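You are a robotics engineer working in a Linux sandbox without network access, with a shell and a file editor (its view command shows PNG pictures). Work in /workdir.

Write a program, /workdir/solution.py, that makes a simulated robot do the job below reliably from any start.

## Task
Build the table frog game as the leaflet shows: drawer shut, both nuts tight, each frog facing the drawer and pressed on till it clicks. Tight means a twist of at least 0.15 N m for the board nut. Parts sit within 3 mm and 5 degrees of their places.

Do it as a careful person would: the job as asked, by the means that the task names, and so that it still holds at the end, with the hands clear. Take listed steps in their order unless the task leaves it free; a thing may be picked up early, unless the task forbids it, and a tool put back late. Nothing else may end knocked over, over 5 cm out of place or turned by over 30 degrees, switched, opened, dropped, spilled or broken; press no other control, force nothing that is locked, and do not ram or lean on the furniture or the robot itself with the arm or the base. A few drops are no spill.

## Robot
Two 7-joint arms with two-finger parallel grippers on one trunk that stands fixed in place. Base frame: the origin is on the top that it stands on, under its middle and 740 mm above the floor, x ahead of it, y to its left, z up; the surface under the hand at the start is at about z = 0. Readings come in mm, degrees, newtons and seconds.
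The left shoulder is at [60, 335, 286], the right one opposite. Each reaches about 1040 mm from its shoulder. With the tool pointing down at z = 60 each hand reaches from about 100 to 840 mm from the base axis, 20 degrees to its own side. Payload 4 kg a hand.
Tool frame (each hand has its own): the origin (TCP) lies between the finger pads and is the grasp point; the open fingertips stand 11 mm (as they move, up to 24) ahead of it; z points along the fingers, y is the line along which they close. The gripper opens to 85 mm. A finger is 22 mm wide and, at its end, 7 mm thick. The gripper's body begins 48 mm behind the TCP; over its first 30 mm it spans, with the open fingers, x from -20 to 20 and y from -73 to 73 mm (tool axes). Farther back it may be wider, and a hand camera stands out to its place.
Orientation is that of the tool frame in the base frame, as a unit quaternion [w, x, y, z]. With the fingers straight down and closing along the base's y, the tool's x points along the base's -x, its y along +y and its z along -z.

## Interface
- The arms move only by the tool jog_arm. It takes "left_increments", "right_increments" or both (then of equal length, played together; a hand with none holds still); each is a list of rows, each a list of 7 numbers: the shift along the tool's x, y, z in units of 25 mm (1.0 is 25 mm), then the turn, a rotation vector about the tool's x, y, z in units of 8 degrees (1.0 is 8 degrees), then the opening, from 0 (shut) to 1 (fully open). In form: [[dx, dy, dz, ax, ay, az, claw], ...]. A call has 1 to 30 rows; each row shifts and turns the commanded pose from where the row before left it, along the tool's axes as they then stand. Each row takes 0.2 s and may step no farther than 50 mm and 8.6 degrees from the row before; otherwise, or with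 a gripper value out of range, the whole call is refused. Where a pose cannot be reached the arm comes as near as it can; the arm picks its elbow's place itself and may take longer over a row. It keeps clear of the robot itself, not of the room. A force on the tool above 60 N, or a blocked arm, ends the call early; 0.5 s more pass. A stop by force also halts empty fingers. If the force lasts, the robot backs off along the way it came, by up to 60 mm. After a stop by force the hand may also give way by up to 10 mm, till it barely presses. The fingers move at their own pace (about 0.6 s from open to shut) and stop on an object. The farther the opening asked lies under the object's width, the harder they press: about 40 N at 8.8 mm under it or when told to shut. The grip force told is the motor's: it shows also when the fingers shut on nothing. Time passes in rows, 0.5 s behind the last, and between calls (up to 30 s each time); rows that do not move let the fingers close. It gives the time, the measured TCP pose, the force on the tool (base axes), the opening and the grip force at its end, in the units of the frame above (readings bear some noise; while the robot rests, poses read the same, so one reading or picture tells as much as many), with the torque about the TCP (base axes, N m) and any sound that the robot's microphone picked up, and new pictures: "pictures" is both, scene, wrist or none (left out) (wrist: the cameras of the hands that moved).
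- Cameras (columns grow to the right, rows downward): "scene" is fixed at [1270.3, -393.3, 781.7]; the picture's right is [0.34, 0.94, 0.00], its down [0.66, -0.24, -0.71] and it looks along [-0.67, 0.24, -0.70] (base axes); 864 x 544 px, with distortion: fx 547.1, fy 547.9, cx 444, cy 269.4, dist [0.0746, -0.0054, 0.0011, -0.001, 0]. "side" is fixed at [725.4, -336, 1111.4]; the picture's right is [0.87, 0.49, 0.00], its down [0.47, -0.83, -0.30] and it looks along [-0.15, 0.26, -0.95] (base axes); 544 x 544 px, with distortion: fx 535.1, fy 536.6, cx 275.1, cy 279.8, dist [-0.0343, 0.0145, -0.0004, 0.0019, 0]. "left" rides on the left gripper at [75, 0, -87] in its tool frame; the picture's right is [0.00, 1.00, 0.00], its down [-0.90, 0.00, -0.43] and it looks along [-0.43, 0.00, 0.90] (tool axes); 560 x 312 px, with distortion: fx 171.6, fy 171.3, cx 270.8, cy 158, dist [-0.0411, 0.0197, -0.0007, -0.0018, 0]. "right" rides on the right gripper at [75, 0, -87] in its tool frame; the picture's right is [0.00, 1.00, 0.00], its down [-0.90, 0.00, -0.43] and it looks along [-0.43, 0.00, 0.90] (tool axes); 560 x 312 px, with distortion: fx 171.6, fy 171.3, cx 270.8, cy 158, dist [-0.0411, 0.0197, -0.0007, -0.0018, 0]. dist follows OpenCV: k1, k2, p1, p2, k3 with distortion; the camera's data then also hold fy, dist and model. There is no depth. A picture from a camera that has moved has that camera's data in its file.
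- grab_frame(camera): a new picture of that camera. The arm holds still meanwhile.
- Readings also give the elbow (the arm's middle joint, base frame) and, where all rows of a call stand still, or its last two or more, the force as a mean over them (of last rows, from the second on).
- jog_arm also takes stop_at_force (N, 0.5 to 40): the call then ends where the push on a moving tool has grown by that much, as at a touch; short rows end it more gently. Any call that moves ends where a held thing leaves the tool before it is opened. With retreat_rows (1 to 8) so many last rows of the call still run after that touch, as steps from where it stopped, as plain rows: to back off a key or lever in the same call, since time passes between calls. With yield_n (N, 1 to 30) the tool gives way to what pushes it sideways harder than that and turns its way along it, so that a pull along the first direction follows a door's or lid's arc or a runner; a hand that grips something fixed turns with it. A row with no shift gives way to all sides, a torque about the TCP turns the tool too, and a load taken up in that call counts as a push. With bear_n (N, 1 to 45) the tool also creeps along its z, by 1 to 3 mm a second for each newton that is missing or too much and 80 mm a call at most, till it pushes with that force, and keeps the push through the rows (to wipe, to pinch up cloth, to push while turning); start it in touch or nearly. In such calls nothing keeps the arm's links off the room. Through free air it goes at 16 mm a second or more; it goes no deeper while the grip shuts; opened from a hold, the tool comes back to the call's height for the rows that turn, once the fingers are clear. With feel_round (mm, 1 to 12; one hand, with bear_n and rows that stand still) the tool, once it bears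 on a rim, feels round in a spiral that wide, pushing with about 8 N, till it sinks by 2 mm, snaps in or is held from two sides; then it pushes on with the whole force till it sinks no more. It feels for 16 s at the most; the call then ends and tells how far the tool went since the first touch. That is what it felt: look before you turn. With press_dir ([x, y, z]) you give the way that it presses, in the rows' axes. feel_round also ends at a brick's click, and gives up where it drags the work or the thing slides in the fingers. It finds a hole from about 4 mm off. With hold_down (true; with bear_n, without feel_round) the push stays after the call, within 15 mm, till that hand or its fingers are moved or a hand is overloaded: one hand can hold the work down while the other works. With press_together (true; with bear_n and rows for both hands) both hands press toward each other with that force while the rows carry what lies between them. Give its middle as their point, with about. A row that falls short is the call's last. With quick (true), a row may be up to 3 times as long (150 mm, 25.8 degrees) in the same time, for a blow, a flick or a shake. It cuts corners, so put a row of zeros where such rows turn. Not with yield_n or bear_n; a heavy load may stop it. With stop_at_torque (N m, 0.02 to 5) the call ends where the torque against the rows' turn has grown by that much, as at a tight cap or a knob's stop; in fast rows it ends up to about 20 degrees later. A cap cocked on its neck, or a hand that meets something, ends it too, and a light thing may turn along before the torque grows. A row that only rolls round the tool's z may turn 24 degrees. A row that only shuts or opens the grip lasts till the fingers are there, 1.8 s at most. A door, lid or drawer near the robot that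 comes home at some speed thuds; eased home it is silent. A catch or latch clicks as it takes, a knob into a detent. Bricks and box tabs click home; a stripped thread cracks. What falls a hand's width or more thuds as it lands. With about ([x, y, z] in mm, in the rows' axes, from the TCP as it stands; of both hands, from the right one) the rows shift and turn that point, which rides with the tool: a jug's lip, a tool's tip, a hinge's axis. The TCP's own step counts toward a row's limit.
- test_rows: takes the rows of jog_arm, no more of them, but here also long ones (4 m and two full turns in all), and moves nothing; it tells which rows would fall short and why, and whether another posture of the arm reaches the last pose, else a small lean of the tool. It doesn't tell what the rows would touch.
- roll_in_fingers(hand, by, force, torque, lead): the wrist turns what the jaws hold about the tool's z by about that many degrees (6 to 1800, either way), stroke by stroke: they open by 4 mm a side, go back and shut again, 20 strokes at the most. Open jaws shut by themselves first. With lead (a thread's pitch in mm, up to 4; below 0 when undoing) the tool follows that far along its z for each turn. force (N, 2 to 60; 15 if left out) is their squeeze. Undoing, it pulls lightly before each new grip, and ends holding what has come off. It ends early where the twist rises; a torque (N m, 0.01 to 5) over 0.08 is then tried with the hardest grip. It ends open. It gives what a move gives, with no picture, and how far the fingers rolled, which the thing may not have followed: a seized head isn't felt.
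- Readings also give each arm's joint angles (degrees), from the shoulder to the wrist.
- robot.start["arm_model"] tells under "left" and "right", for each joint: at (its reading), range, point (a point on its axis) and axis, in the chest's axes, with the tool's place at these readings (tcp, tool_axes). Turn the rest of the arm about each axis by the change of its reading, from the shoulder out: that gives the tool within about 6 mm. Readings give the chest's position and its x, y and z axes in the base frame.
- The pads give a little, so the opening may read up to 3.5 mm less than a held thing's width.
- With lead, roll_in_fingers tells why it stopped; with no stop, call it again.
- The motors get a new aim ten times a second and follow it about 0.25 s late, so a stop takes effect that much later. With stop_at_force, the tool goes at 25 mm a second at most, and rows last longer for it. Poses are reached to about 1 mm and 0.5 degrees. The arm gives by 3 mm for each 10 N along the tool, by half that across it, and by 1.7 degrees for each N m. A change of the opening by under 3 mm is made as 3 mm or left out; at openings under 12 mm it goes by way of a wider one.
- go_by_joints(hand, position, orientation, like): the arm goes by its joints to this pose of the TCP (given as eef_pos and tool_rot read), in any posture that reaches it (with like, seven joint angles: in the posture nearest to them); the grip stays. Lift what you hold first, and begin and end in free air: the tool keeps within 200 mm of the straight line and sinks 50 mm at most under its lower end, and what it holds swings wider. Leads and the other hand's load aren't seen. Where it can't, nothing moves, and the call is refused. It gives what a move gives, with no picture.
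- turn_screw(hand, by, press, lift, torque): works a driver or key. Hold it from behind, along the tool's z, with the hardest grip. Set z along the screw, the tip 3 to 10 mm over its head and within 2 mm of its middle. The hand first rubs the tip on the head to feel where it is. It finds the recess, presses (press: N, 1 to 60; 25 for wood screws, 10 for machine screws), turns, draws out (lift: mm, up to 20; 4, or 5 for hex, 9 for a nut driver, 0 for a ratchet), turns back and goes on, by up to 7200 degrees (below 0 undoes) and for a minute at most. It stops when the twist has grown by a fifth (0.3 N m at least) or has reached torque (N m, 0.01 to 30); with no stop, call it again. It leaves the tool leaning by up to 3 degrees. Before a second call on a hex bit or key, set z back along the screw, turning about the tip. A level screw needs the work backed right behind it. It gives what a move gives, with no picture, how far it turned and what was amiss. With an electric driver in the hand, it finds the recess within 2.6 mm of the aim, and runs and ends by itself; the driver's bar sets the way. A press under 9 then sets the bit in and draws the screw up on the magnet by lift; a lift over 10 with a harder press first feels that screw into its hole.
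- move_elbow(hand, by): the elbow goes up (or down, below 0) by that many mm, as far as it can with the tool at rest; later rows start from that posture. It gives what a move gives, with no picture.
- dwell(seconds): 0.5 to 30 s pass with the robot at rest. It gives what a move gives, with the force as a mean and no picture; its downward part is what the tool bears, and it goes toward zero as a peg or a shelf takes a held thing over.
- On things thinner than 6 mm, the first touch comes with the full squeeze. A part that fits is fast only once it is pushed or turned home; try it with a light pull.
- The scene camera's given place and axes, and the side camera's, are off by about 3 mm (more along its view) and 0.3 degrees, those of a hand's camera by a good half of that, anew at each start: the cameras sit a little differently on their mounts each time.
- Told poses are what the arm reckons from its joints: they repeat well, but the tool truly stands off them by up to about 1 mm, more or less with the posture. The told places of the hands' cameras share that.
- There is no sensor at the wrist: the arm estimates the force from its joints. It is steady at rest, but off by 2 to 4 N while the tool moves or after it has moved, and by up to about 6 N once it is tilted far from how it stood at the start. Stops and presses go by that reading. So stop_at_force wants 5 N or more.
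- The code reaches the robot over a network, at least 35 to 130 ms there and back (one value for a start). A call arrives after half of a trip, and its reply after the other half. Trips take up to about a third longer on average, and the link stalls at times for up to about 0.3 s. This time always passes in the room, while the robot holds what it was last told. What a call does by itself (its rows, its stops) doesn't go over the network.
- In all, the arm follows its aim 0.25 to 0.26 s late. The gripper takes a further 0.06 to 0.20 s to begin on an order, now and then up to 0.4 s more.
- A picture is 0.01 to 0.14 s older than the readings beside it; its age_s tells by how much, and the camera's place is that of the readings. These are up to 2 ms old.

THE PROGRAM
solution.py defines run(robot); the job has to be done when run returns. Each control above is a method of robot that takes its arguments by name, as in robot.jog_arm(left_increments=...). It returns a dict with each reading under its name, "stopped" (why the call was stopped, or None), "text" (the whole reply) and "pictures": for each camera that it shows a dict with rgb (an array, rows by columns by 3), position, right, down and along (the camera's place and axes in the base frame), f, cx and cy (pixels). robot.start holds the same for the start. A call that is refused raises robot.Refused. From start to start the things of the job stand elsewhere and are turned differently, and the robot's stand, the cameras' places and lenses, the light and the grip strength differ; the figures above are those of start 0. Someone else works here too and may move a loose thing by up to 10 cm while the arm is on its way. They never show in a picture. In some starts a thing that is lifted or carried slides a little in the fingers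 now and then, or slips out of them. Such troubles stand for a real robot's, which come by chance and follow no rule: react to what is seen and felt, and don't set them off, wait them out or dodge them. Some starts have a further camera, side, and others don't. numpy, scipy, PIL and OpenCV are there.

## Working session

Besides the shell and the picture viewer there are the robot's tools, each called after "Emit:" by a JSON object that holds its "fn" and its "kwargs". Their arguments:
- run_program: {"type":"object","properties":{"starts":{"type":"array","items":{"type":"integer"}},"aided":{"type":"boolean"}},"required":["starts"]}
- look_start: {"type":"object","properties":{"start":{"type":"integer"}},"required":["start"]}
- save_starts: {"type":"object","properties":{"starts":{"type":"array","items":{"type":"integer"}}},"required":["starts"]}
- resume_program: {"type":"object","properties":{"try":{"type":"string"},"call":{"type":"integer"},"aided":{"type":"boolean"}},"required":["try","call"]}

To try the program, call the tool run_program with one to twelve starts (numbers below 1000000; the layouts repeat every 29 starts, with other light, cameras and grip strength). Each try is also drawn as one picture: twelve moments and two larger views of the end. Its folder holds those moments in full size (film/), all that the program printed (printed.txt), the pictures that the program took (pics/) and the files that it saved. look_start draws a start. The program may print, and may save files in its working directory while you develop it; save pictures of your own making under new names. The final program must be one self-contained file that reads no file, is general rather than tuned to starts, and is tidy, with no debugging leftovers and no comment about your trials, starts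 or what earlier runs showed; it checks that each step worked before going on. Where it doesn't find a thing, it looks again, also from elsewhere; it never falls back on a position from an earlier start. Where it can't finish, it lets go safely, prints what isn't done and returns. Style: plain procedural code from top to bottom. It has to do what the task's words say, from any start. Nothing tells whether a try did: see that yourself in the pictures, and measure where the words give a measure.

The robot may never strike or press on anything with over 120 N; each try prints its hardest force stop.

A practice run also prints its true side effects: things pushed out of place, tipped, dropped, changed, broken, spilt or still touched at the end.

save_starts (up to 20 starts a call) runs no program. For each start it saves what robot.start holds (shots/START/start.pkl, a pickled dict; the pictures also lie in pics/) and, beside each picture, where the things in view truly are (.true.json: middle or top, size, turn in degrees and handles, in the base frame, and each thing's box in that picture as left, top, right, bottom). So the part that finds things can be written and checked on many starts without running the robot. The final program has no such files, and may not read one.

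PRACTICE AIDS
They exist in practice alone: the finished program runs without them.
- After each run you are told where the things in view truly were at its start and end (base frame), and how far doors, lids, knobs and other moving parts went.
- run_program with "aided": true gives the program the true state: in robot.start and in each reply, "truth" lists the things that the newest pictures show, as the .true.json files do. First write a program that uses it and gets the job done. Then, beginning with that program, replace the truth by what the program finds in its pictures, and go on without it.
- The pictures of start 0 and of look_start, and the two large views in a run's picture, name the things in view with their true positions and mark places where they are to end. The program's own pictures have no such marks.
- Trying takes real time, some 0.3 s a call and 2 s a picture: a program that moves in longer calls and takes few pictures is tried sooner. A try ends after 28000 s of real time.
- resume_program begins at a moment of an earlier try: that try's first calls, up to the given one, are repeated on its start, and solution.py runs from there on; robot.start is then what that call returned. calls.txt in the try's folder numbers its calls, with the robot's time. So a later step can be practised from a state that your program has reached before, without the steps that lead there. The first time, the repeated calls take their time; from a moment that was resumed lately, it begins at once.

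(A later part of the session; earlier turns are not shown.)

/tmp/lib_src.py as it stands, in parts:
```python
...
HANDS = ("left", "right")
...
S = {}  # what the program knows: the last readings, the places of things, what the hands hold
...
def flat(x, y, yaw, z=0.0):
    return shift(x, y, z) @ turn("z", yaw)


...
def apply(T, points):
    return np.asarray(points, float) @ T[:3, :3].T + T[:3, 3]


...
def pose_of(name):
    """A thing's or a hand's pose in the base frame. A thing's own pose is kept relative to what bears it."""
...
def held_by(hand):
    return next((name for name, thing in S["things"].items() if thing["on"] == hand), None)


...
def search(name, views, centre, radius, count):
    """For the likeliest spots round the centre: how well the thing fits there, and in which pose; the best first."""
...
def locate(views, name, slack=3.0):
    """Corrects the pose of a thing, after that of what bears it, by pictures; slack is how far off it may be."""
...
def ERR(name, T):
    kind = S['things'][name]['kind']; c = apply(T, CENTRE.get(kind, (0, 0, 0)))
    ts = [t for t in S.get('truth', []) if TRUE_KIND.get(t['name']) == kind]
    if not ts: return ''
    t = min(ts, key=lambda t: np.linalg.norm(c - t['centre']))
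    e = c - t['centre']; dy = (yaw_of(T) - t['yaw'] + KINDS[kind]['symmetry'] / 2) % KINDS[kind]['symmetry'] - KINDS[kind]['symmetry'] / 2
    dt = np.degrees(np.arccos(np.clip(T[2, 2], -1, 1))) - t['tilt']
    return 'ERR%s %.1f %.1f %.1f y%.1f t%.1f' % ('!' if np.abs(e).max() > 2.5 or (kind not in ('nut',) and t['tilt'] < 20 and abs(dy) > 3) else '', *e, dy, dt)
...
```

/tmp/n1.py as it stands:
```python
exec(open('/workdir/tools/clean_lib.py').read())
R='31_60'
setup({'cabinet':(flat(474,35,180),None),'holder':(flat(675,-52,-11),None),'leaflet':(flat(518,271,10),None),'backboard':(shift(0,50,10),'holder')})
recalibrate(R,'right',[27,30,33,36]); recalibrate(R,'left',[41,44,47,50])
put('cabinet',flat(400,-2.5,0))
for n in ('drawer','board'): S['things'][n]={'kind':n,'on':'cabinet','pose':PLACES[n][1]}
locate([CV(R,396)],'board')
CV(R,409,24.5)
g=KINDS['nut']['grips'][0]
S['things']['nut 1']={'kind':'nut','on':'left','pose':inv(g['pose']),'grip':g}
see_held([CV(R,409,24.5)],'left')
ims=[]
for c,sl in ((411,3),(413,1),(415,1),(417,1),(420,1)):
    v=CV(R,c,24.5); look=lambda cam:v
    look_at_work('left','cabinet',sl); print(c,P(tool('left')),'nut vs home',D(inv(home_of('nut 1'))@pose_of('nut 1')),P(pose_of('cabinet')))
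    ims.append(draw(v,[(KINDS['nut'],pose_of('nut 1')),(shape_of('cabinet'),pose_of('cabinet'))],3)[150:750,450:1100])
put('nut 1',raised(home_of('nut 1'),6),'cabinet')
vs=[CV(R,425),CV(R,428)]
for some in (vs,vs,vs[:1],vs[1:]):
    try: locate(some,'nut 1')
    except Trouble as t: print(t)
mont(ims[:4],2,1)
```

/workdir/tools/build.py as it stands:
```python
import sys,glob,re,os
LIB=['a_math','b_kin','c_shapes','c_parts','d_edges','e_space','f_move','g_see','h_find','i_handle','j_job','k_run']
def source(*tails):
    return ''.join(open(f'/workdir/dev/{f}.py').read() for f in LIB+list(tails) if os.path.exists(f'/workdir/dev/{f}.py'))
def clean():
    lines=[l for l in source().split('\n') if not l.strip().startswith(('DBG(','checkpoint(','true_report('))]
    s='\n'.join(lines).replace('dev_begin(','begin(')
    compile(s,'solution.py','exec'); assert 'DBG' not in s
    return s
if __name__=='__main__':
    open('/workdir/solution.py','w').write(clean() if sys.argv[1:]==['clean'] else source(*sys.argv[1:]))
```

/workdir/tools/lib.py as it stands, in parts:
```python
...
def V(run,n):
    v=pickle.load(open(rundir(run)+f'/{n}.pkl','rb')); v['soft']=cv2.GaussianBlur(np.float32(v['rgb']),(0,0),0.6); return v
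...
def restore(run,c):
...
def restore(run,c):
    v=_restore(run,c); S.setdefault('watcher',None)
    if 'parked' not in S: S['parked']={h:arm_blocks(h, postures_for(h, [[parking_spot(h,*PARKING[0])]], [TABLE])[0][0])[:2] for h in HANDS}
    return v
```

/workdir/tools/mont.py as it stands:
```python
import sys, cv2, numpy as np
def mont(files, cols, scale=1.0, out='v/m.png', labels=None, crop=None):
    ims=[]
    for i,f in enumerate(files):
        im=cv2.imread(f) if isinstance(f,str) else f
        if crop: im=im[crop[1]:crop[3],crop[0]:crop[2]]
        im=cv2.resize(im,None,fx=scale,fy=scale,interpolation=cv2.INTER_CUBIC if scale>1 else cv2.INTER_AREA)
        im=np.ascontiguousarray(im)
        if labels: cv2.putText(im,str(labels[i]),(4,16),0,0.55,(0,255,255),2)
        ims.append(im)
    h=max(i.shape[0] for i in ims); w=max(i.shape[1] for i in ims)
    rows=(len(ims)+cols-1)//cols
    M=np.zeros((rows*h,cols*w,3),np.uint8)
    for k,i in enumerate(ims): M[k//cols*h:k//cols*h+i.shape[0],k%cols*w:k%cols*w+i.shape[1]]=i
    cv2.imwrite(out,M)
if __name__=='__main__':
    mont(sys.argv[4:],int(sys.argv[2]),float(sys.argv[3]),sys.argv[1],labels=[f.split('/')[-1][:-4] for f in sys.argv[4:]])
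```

View /workdir/v/m.png

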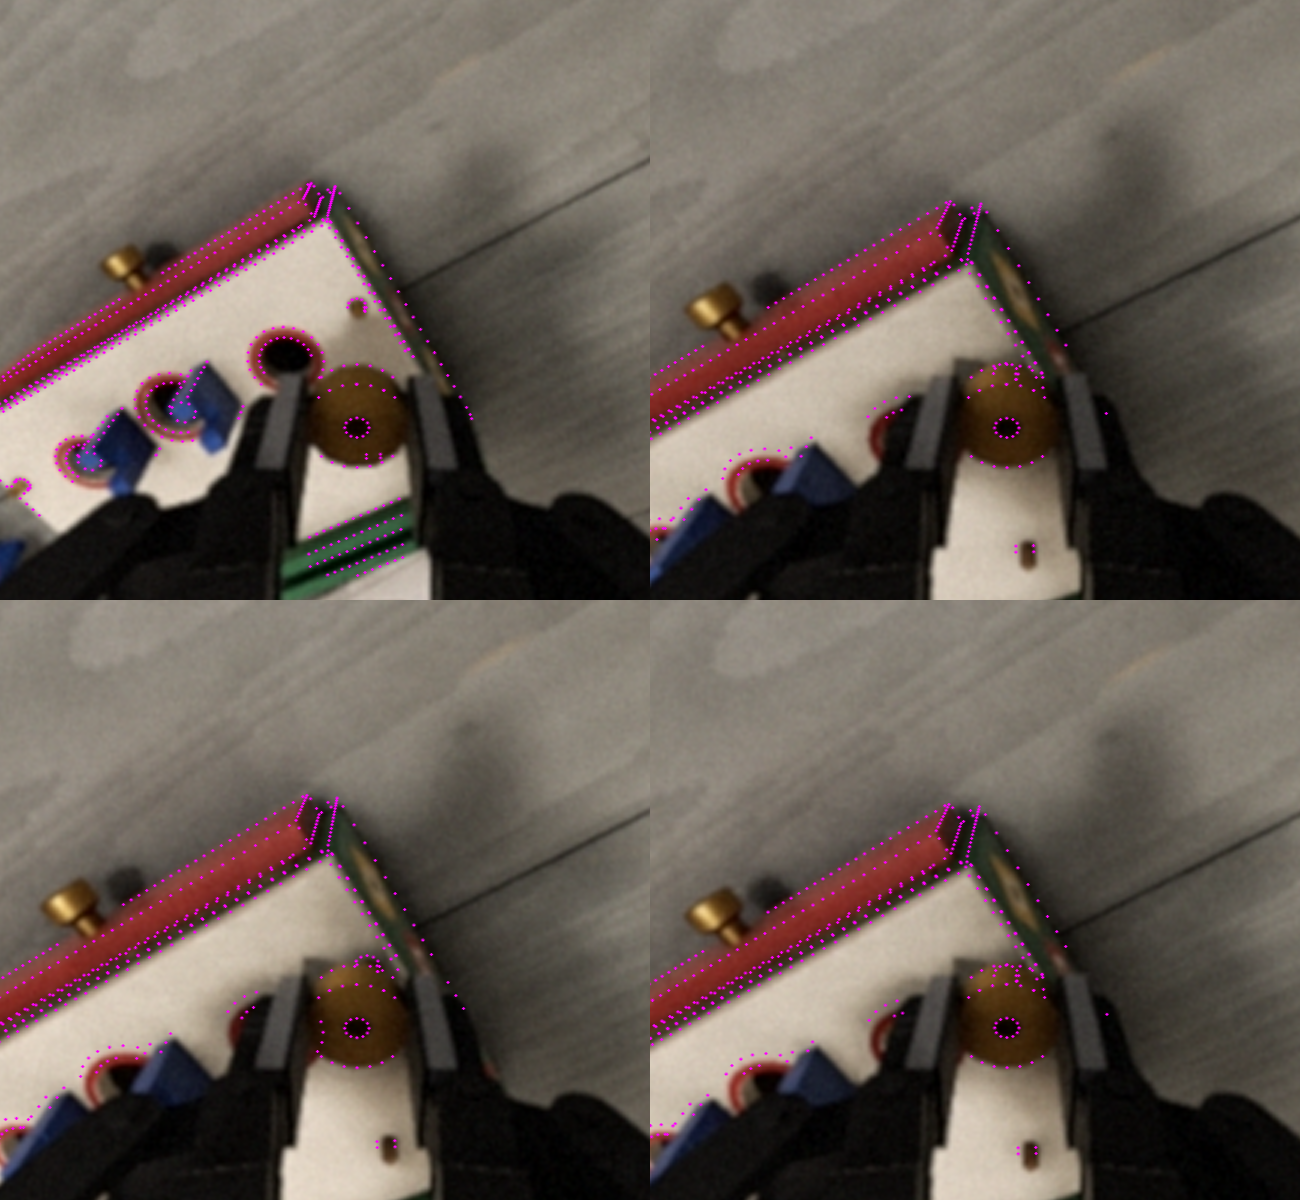

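```bash
cd /workdir && grep -h "locate cabinet" runs/030_*/log.txt | python3 -c "
import sys,re,numpy as np
R=[]
for l in sys.stdin:
    m=re.search(r'cabinet (\S+) \[(\S+) (\S+) (\S+) .* (\d) ERR!? (\S+) (\S+)',l)
    if m: R.append([float(x) for x in m.groups()])
R=np.array(R); e=np.hypot(R[:,5],R[:,6]); j=np.hypot(R[:,1],R[:,2])
for a,b in ((0,.55),(.55,.62),(.62,.7),(.7,.8),(.8,1)):
    k=(R[:,0]>=a)&(R[:,0]<b); print(a,k.sum(),'err',np.percentile(e[k],[50,90,100]).round(1) if k.any() else '','jumps>3:',(j[k]>3).sum())
"
```

```text
0 2 err [3.6 4.2 4.4] jumps>3: 1
0.55 14 err [0.8 1.8 2.4] jumps>3: 1
0.62 52 err [0.9 2.5 3. ] jumps>3: 0
0.7 284 err [1.1 1.8 3.5] jumps>3: 1
0.8 545 err [1.1 1.7 2.9] jumps>3: 1
```

```bash
cd /workdir && sed -i "s/look_at_work('left','cabinet',sl); print(c,P(tool('left')),'nut vs home',D(inv(home_of('nut 1'))@pose_of('nut 1'))/look_at_work('left','board',sl); print(c,P(tool('left')),'nut vs home',D(inv(pose_of('board')@shift(-88,-29.5,8))@pose_of('nut 1'))/" /tmp/n1.py && python3 /tmp/n1.py | sed -n 5,24p | grep -v held | cut -c1-150
cat > /tmp/n2.py <<'E'
exec(open('/workdir/tools/lib.py').read())
import copy,re
DBG=lambda *a:None
res=[]
for d in sorted(glob.glob('/workdir/runs/030_*'))+sorted(glob.glob('/workdir/runs/029_*')):
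    run='%d_%s'%(int(d.split('/')[-1][:3]),d.split('start')[1]); L=open(d+'/log.txt').read().split('\n')
    for i,l in enumerate(L):
        if 'nut down' not in l: continue
        cs=[int(re.search(r' c(\d+) ',x)[1]) for x in L[max(0,i-14):i] if '  aim' in x]
        out=[]
        for base in ('cabinet','board'):
            restore(run,cs[0]); hand=[h for h in HANDS if held_by(h)][0]; name=held_by(hand)
            try:
                for k,c in enumerate(cs):
                    v=V(run,'v%04d'%c); S['now']=v['now']; locate([v],base,1 if k else 3)
            except Trouble: out.append([99,99]); continue
            x=-88 if name=='nut 1' else 88
            p=apply(pose_of(base),(x,-42 if base=='cabinet' else -29.5,0))
            t=[t for t in v['S']['truth'] if t['name']=='frog game cabinet']
            if not t: break
            q=apply(flat(*t[0]['centre'][:2],t[0]['yaw']),(x,-42,0)); out.append((p-q)[:2])
        if len(out)==2: res.append(out)
R=np.array(res); e=np.linalg.norm(R,axis=2); print(len(R),np.percentile(e,[50,90,100],axis=0).T, 'diff',np.sort(np.linalg.norm(R[:,0]-R[:,1],axis=1))[-8:])
print(e[np.argsort(-e.max(1))[:6]])
E
timeout 500 python3 /tmp/n2.py
```

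```text
   0.0 c0   locate cabinet 0.52 [0.55 -0.22 -0.22 | -0.02 -0.07 -0.18]  1 
   0.0 c0   locate board 0.65 [-0.96 -1.23 0.85 | 1.14 -0.48 0.02]  1 
411 [312.6 -43.6 157.4 | yaw -120.1 tilt 0.0] nut vs home [0.87 3.10 61.47 | -1.63 2.35 59.94] [401.4 -1.8 -0.1 | yaw 0.0 tilt 0.1]
   0.0 c0   locate cabinet 0.50 [-0.35 -1.75 0.05 | -0.01 -0.04 -0.16]  1 
44 [[  1.18   1.9    2.97]
 [  1.09   2.83 140.01]] diff [  1.1    1.18   1.19   1.38   1.94 139.64 139.94 141.97]
[[  1.89 140.01]
 [  0.42 140.01]
 [  2.97 140.01]
 [  2.63   3.36]
 [  1.74   2.89]
 [  1.91   2.71]]Traceback (most recent call last):
  File "/tmp/n1.py", line 15, in <module>
    look_at_work('left','board',sl); print(c,P(tool('left')),'nut vs home',D(inv(pose_of('board')@shift(-88,-29.5,8))@pose_of('nut 1')),P(pose_of('cabinet')))
    ~~~~~~~~~~~~^^^^^^^^^^^^^^^^^^^
  File "/tmp/lib_src.py", line 2152, in look_at_work
    locate(views, base, slack)
    ~~~~~~^^^^^^^^^^^^^^^^^^^^
  File "/tmp/lib_src.py", line 1760, in locate
    locate(views, on, slack)
    ~~~~~~^^^^^^^^^^^^^^^^^^
  File "/tmp/lib_src.py", line 1791, in locate
    raise Trouble(f"the {name} isn't where it was")
Trouble: the cabinet isn't where it was
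```

```bash
cd /workdir && cmp solution.py bak/clean/031.py && wc -l dev/*.py && cat dev/j_job.py
```

```text
    87 dev/a_math.py
    93 dev/b_kin.py
     3 dev/c1.py
   224 dev/c_parts.py
   130 dev/c_shapes.py
   142 dev/d_edges.py
   243 dev/e_space.py
   161 dev/f_move.py
    85 dev/g_see.py
   413 dev/h_find.py
   615 dev/i_handle.py
   246 dev/j_job.py
    79 dev/k_run.py
    12 dev/r1.py
    26 dev/t0.py
    21 dev/t1.py
    11 dev/t10.py
     6 dev/t2.py
     7 dev/t3.py
     7 dev/t4.py
    22 dev/t5.py
    22 dev/t6.py
     5 dev/t7.py
    18 dev/t8.py
     6 dev/t9.py
    74 dev/x_dbg.py
    33 dev/x_drop.py
    65 dev/x_exp.py
  2856 total


# ---------------------------------------------------------------- the job

PLACES = {  # in the leaflet's order: what each part goes into, its pose in that, and how deep it goes in
    "drawer": ("cabinet", shift(0, -25, 11), 126),
    "divider 1": ("drawer", flat(-26, 17, 90, 5), 29), "divider 2": ("drawer", flat(26, 17, 90, 5), 29),
    "board": ("cabinet", shift(0, -12.5, 62), 14),
    "nut 1": ("cabinet", shift(-88, -42, 70), 6), "nut 2": ("cabinet", shift(88, -42, 70), 6),
    "small frog 1": ("board", shift(-60, 32.5, 8), 7), "small frog 2": ("board", shift(60, 32.5, 8), 7),
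    "big frog": ("board", shift(0, 32.5, 8), 7),
    "wheel": ("board", shift(0, -27.5, 16.3), 11),
    "backboard": ("cabinet", shift(0, 63, 62), 18)}
PLATES = ("divider 1", "divider 2", "backboard")  # they come standing in the holder
FASTENED = ("nut 1", "nut 2", "small frog 1", "small frog 2", "big frog")  # they have to be tight, or to click
WORKROOM = [block(-95, 95, -75, 75, 0, 150),  # the cabinet
            block(-100, 100, -255, -75, 0, 150),  # the drawer's way to it
            block(-88, 88, -42, -42, 250, 400, 100)]  # the hand as it turns the nuts


def home_of(name):
    base, goal, _ = PLACES[name]
    return pose_of(base) @ goal


def track_of(name):
    """The poses through which a part is led to its place."""
    if name == "drawer":
        return [home_of(name) @ shift(0, -out, up) for out, up in ((140, 70), (140, 2), (90, 2), (35, 2))]
    return [raised(home_of(name), height) for height in (PLACES[name][2] + 55, PLACES[name][2] + 15, 0)]


def is_in(name):
    return S["things"][name]["on"] == PLACES[name][0]


def sits(name):
    """Whether a part is in its place, as last seen; a nut or the wheel may be turned about its axis."""
    home, T = home_of(name), pose_of(name)
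    far = np.linalg.norm(apply(home, kind_of(name)["middle"]) - apply(T, kind_of(name)["middle"]))
    axes = {"nut": [2], "wheel": [0]}.get(S["things"][name]["kind"], [0, 1, 2])
    return is_in(name) and far < 2.5 and all(home[:3, i] @ T[:3, i] > np.cos(np.radians(4)) for i in axes)


def note_place(name):
    """Notes it if a part that was looked for anew lies in its place, on the last of its way there, or in the holder."""
    part = kind_of(name)
    places = [PLACES[name]] if name in PLACES else []
    point, way = ((0, 70, 0), (0, -1, 0)) if name == "drawer" else (part["middle"], UP)
    if name in PLATES:
        point = (0, 0, 0)
        places += [("holder", shift(0, y, 10), 3) for y in (-50, 0, 50)]
    for base, goal, depth in places:
        for flip in part["flips"][:1 if name == "backboard" else None]:
            off = inv(pose_of(base) @ goal) @ pose_of(name) @ flip
            out = (apply(off, point) - point) * [base != "holder", 1, 1]
            turned_right = off[0, 0] > 0.98 or name in FASTENED
            near = np.linalg.norm(np.cross(out, way)) < (10 if name == "drawer" else 4) and out @ way < depth + 1
            if near and turned_right and (off[2, 2] > 0.975 or name == "wheel") and abs(off[0, 3]) < 30:
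                upright = base == "holder" and name != "backboard"
                put(name, pose_of(base) @ goal @ (shift(off[0, 3]) if upright else off), base)
                return


def hindrances():
    """With the cabinet where it is now thought to be: how many parts no grip would get at in their turn.

    It is infinite if a part couldn't be led to its place."""
    count = 0
    for name, (base, _, _) in PLACES.items():
        options = workable(name, finals(name), track_of(name), "put")
        if not options or (name == "backboard" and is_found(name) and not takings(name, options)):
            return np.inf
        count += is_found(name) and not takings(name, options_for(name))
        put(name, home_of(name), base)
    return count


def plan_workplace():
    """A pose for the cabinet with room to work on it, and the loose things that are in the way there."""
    now = on_table(KINDS["cabinet"], pose_of("cabinet"))
    poses = np.concatenate([[now], *table_poses(80, 25, range(0, 360, 15))])
    cost = awkwardness(poses[:, :2, 3]) + 0.01 * np.linalg.norm(poses[:, :2, 3] - now[:2, 3], axis=1)
    cost[1:] += S["bother"]
    loose = [name for name in PLACES if S["things"][name]["on"] is None and name != "drawer"]
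    fixed = clearance(poses, WORKROOM, thing_blocks("cabinet", "drawer", *loose) + POST + [*map(column, HANDS)], 60.0)
    if not S["things"]["drawer"]["on"]:
        fixed[1:] = np.minimum(fixed, clearance(poses, WORKROOM[:1], solids_of("drawer"), 70.0) - 10)[1:]
    fits = (fixed > 8) & (off_known_table((poses @ shift(0, -170))[:, :2, 3], 50) == 0)
    cost += np.where(fits, 0.3 * (60 - fixed), np.inf)
    keep = np.flatnonzero(np.isfinite(cost))
    in_way = np.array([clearance(poses[keep], WORKROOM, solids_of(name)) < 8 for name in loose])
    cost = cost[keep] + np.array([50 if name == "board" else 25 for name in loose]) @ in_way
    taking = takings("cabinet", options_for("cabinet"))
    things, plans = S["things"], []
    for i in np.argsort(cost)[:40]:
        if plans and (len(plans) == 8 or cost[i] > min(plans)[0]):
            break
        T, blocking = poses[keep[i]], [name for name, hit in zip(loose, in_way[:, i]) if hit]
        S["things"] = {name: {**thing, "pose": AWAY} if name in blocking else dict(thing)
                       for name, thing in things.items()}
        movable = keep[i] == 0 or workable("cabinet", taking, downward(T), "put")
        put("cabinet", T)
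        hindered = hindrances() if movable else np.inf
        S["things"] = things
        if np.isfinite(hindered):
            plans.append((cost[i] + 40 * hindered, keep[i], T, blocking))
    if not plans:
        raise Trouble("there is no room to work on the cabinet")
    _, index, T, blocking = min(plans)
    DBG('workplace', P(T), 'stay' if index == 0 else 'move', blocking, ['%.0f' % plan[0] for plan in plans])
    return T, blocking, index > 0


def place_cabinet():
    """Makes room to work on the cabinet, by moving it or what lies near it."""
    for _ in range(7):
        T, blocking, move = plan_workplace()
        blocking = [name for name in map(held_by, HANDS) if name not in (None, "cabinet")] + blocking
        if blocking:
            move_aside(blocking[0], finals(blocking[0]), placed(T, WORKROOM))
        elif move or S["things"]["cabinet"]["on"]:
            set_down(fetch("cabinet", downward(T)), T)
            S["bother"] += 20
        else:
            return
    raise Trouble("the cabinet didn't get to a place with room")


def leave(hand, T):
    """Lets go of a part that has been put in, and looks how it sits."""
    name = held_by(hand)
    let_go(hand)
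    put(name, T, PLACES[name][0])
    locate(pictures_of_work(hand, 3), name)
    DBG('  left', name, D(inv(home_of(name)) @ pose_of(name)))


def slide_in(hand, name):
    """Leads the held drawer in, one corner first: that nudges the cabinet into line if it is a little off."""
    base, goal, _ = PLACES[name]

    def at(out, aside=0.0, askew=0.0):
        return goal @ flat(80 + aside, 76 - out, askew, 2) @ shift(-80, -76)

    watch(hand, apply(pose_of(base), (0, -55, 50)), apply(turn("z", yaw_of(pose_of(base))), (0, 105, -68)))
    aim(hand, base, raised(at(140), 13))
    aim(hand, base, at(133, -3, 5))
    for stage in ([at(118, -3, 5), at(118, 1.2, 5), at(116, 0.8), at(100, 0.3)], [at(36)]):
        glide(hand, *[holding(name, pose_of(base) @ T) for T in stage], pace=3, stop_at_force=12)
        look_at_work(hand, base, 3)
        DBG('  slid', D(inv(pose_of(base) @ stage[-1]) @ pose_of(name)), S["now"][hand + "_ft_force"])
    if gap(pose_of(name), pose_of(base) @ at(36))[0] > 25:
        glide(hand, holding(name, pose_of(base) @ at(140)), pace=4, stop_at_force=12)
        raise Trouble(f"the {name} doesn't go into the {base}")


def fit_drawer(name):
    """Slides the drawer in as far as the fingers allow, then pushes it shut by its knob."""
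    base = PLACES[name][0]
    if not is_in(name):
        if S["things"][name]["on"] not in HANDS or not workable(name, takings(name, []), track_of(name), "put"):
            place_cabinet()
        hand = fetch(name, track_of(name))
        slide_in(hand, name)
        leave(hand, home_of(name) @ shift(0, (inv(home_of(name)) @ pose_of(name))[1, 3]))
    pushes = grips((0, -87, 17), 0, 90, (0,), 0) + grips((0, -88, 17), 0, 90, (-15, 15, -30, 30), 0)
    home = home_of(name)
    hand, push = reach_for(name, pushes, [home, pose_of(name) @ shift(0, -12)])
    glide(hand, home @ shift(0, 4) @ push, pace=4, stop_at_force=8)
    DBG('  pushed', D(inv(home) @ tool(hand) @ inv(push)), S["now"][hand + "_ft_force"])
    put(name, home @ shift(0, min(0, (inv(home) @ tool(hand) @ inv(push))[1, 3])), base)
    back = shift(*-15 * home[:3, 1]) @ tool(hand)
    glide(hand, back, backed(back, 70), pace=15)
    S["lost"].add(name)


def lower_in(name):
    """Lowers a part into its place."""
    hand = fetch(name, track_of(name))
    if name in PLATES:
        watch(hand, pose_of(name)[:3, 3] - 20 * UP, -75 * UP)
    insert(hand, *PLACES[name])
    leave(hand, home_of(name) if (inv(home_of(name)) @ pose_of(name))[2, 3] < 4 else pose_of(name))


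def fit_nut(name):
    """Sets a nut on its stud and turns it down till it is tight."""
    base, goal, depth = PLACES[name]
    if is_in(name):
        hand, _ = reach_for(name, finals(name), [raised(home_of(name), 3.5)])
    else:
        hand = fetch(name, track_of(name))
        aim(hand, base, raised(goal, depth + 4))
        glide(hand, holding(name, home_of(name)), pace=3, stop_at_force=6)
        DBG('  nut down', D(inv(home_of(name)) @ pose_of(name)), S["now"][hand + "_ft_force"])
        look_at_work(hand, base, 1)
        put(name, raised(home_of(name), depth), base)
    height = finals(name)[0]["pose"][2, 3] + 3.5
    S["claw"][hand] = 38
    for _ in range(5):
        stopped = call("roll_in_fingers", hand=hand, by=1800, force=20, torque=0.25, lead=1)
        DBG('  rolled', D(inv(home_of(name) @ shift(0, 0, height)) @ tool(hand) @ DOWN), opening_of(hand))
        if stopped:
            break
        glide(hand, home_of(name) @ flat(0, 0, yaw_of(inv(home_of(name)) @ tool(hand) @ DOWN), height) @ DOWN, pace=2)
    if "twist" in str(stopped):
        put(name, home_of(name), base)
        S["fast"].add(name)
    glide(hand, backed(tool(hand), 70), pace=15)
    S["lost"].add(name)


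def fit_frog(name):
    """Sets a frog on its peg; once it is seen there, takes it by its body, turns it to the front and presses it on."""
    base, goal, depth = PLACES[name]
    if name not in S["fast"] and not (is_in(name) and gap(pose_of(name), home_of(name))[0] < 3):
        hand = fetch(name, track_of(name))
        S["clicks"] = 0
        insert(hand, base, raised(goal, 2), depth - 2)
        leave(hand, home_of(name))
    else:
        askew = yaw_of(inv(home_of(name)) @ pose_of(name))
        taken = home_of(name) @ turn("z", askew)
        righted = taken @ turn("z", -np.clip(askew, -50, 50))
        hand, grip = reach_for(name, kind_of(name)["presses"], [righted, taken])
        set_claw(hand, 0)
        if opening_of(hand) < 0.7 * kind_of(name)["presses"][0]["width"]:
            S["lost"].add(name)
            raise Trouble(f"the fingers didn't get hold of the {name}")
        DBG('  body', '%.1f' % askew, D(inv(taken @ grip) @ tool(hand)), opening_of(hand))
        glide(hand, tool(hand) @ inv(taken @ grip) @ righted @ grip, stop_at_torque=0.3)
        put(name, righted, base)
        for force in (20, 30, 38, 45, 45):
            if not S["clicks"] and abs(askew) < 5:
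                bear(hand, -UP, force, 8)
                DBG('  pressed', force, (inv(home_of(name)) @ tool(hand) @ shift(0, 0, fingertip(opening_of(hand))))[:3, 3], S["now"][hand + "_ft_force"], opening_of(hand))
        set_claw(hand, kind_of(name)["presses"][0]["gape"])
        glide(hand, backed(tool(hand), 70), pace=15)
    if S["clicks"]:
        S["fast"].add(name)
    S["lost"].add(name)


def is_done(name):
    return sits(name) and (name in S["fast"] or name not in FASTENED)
```

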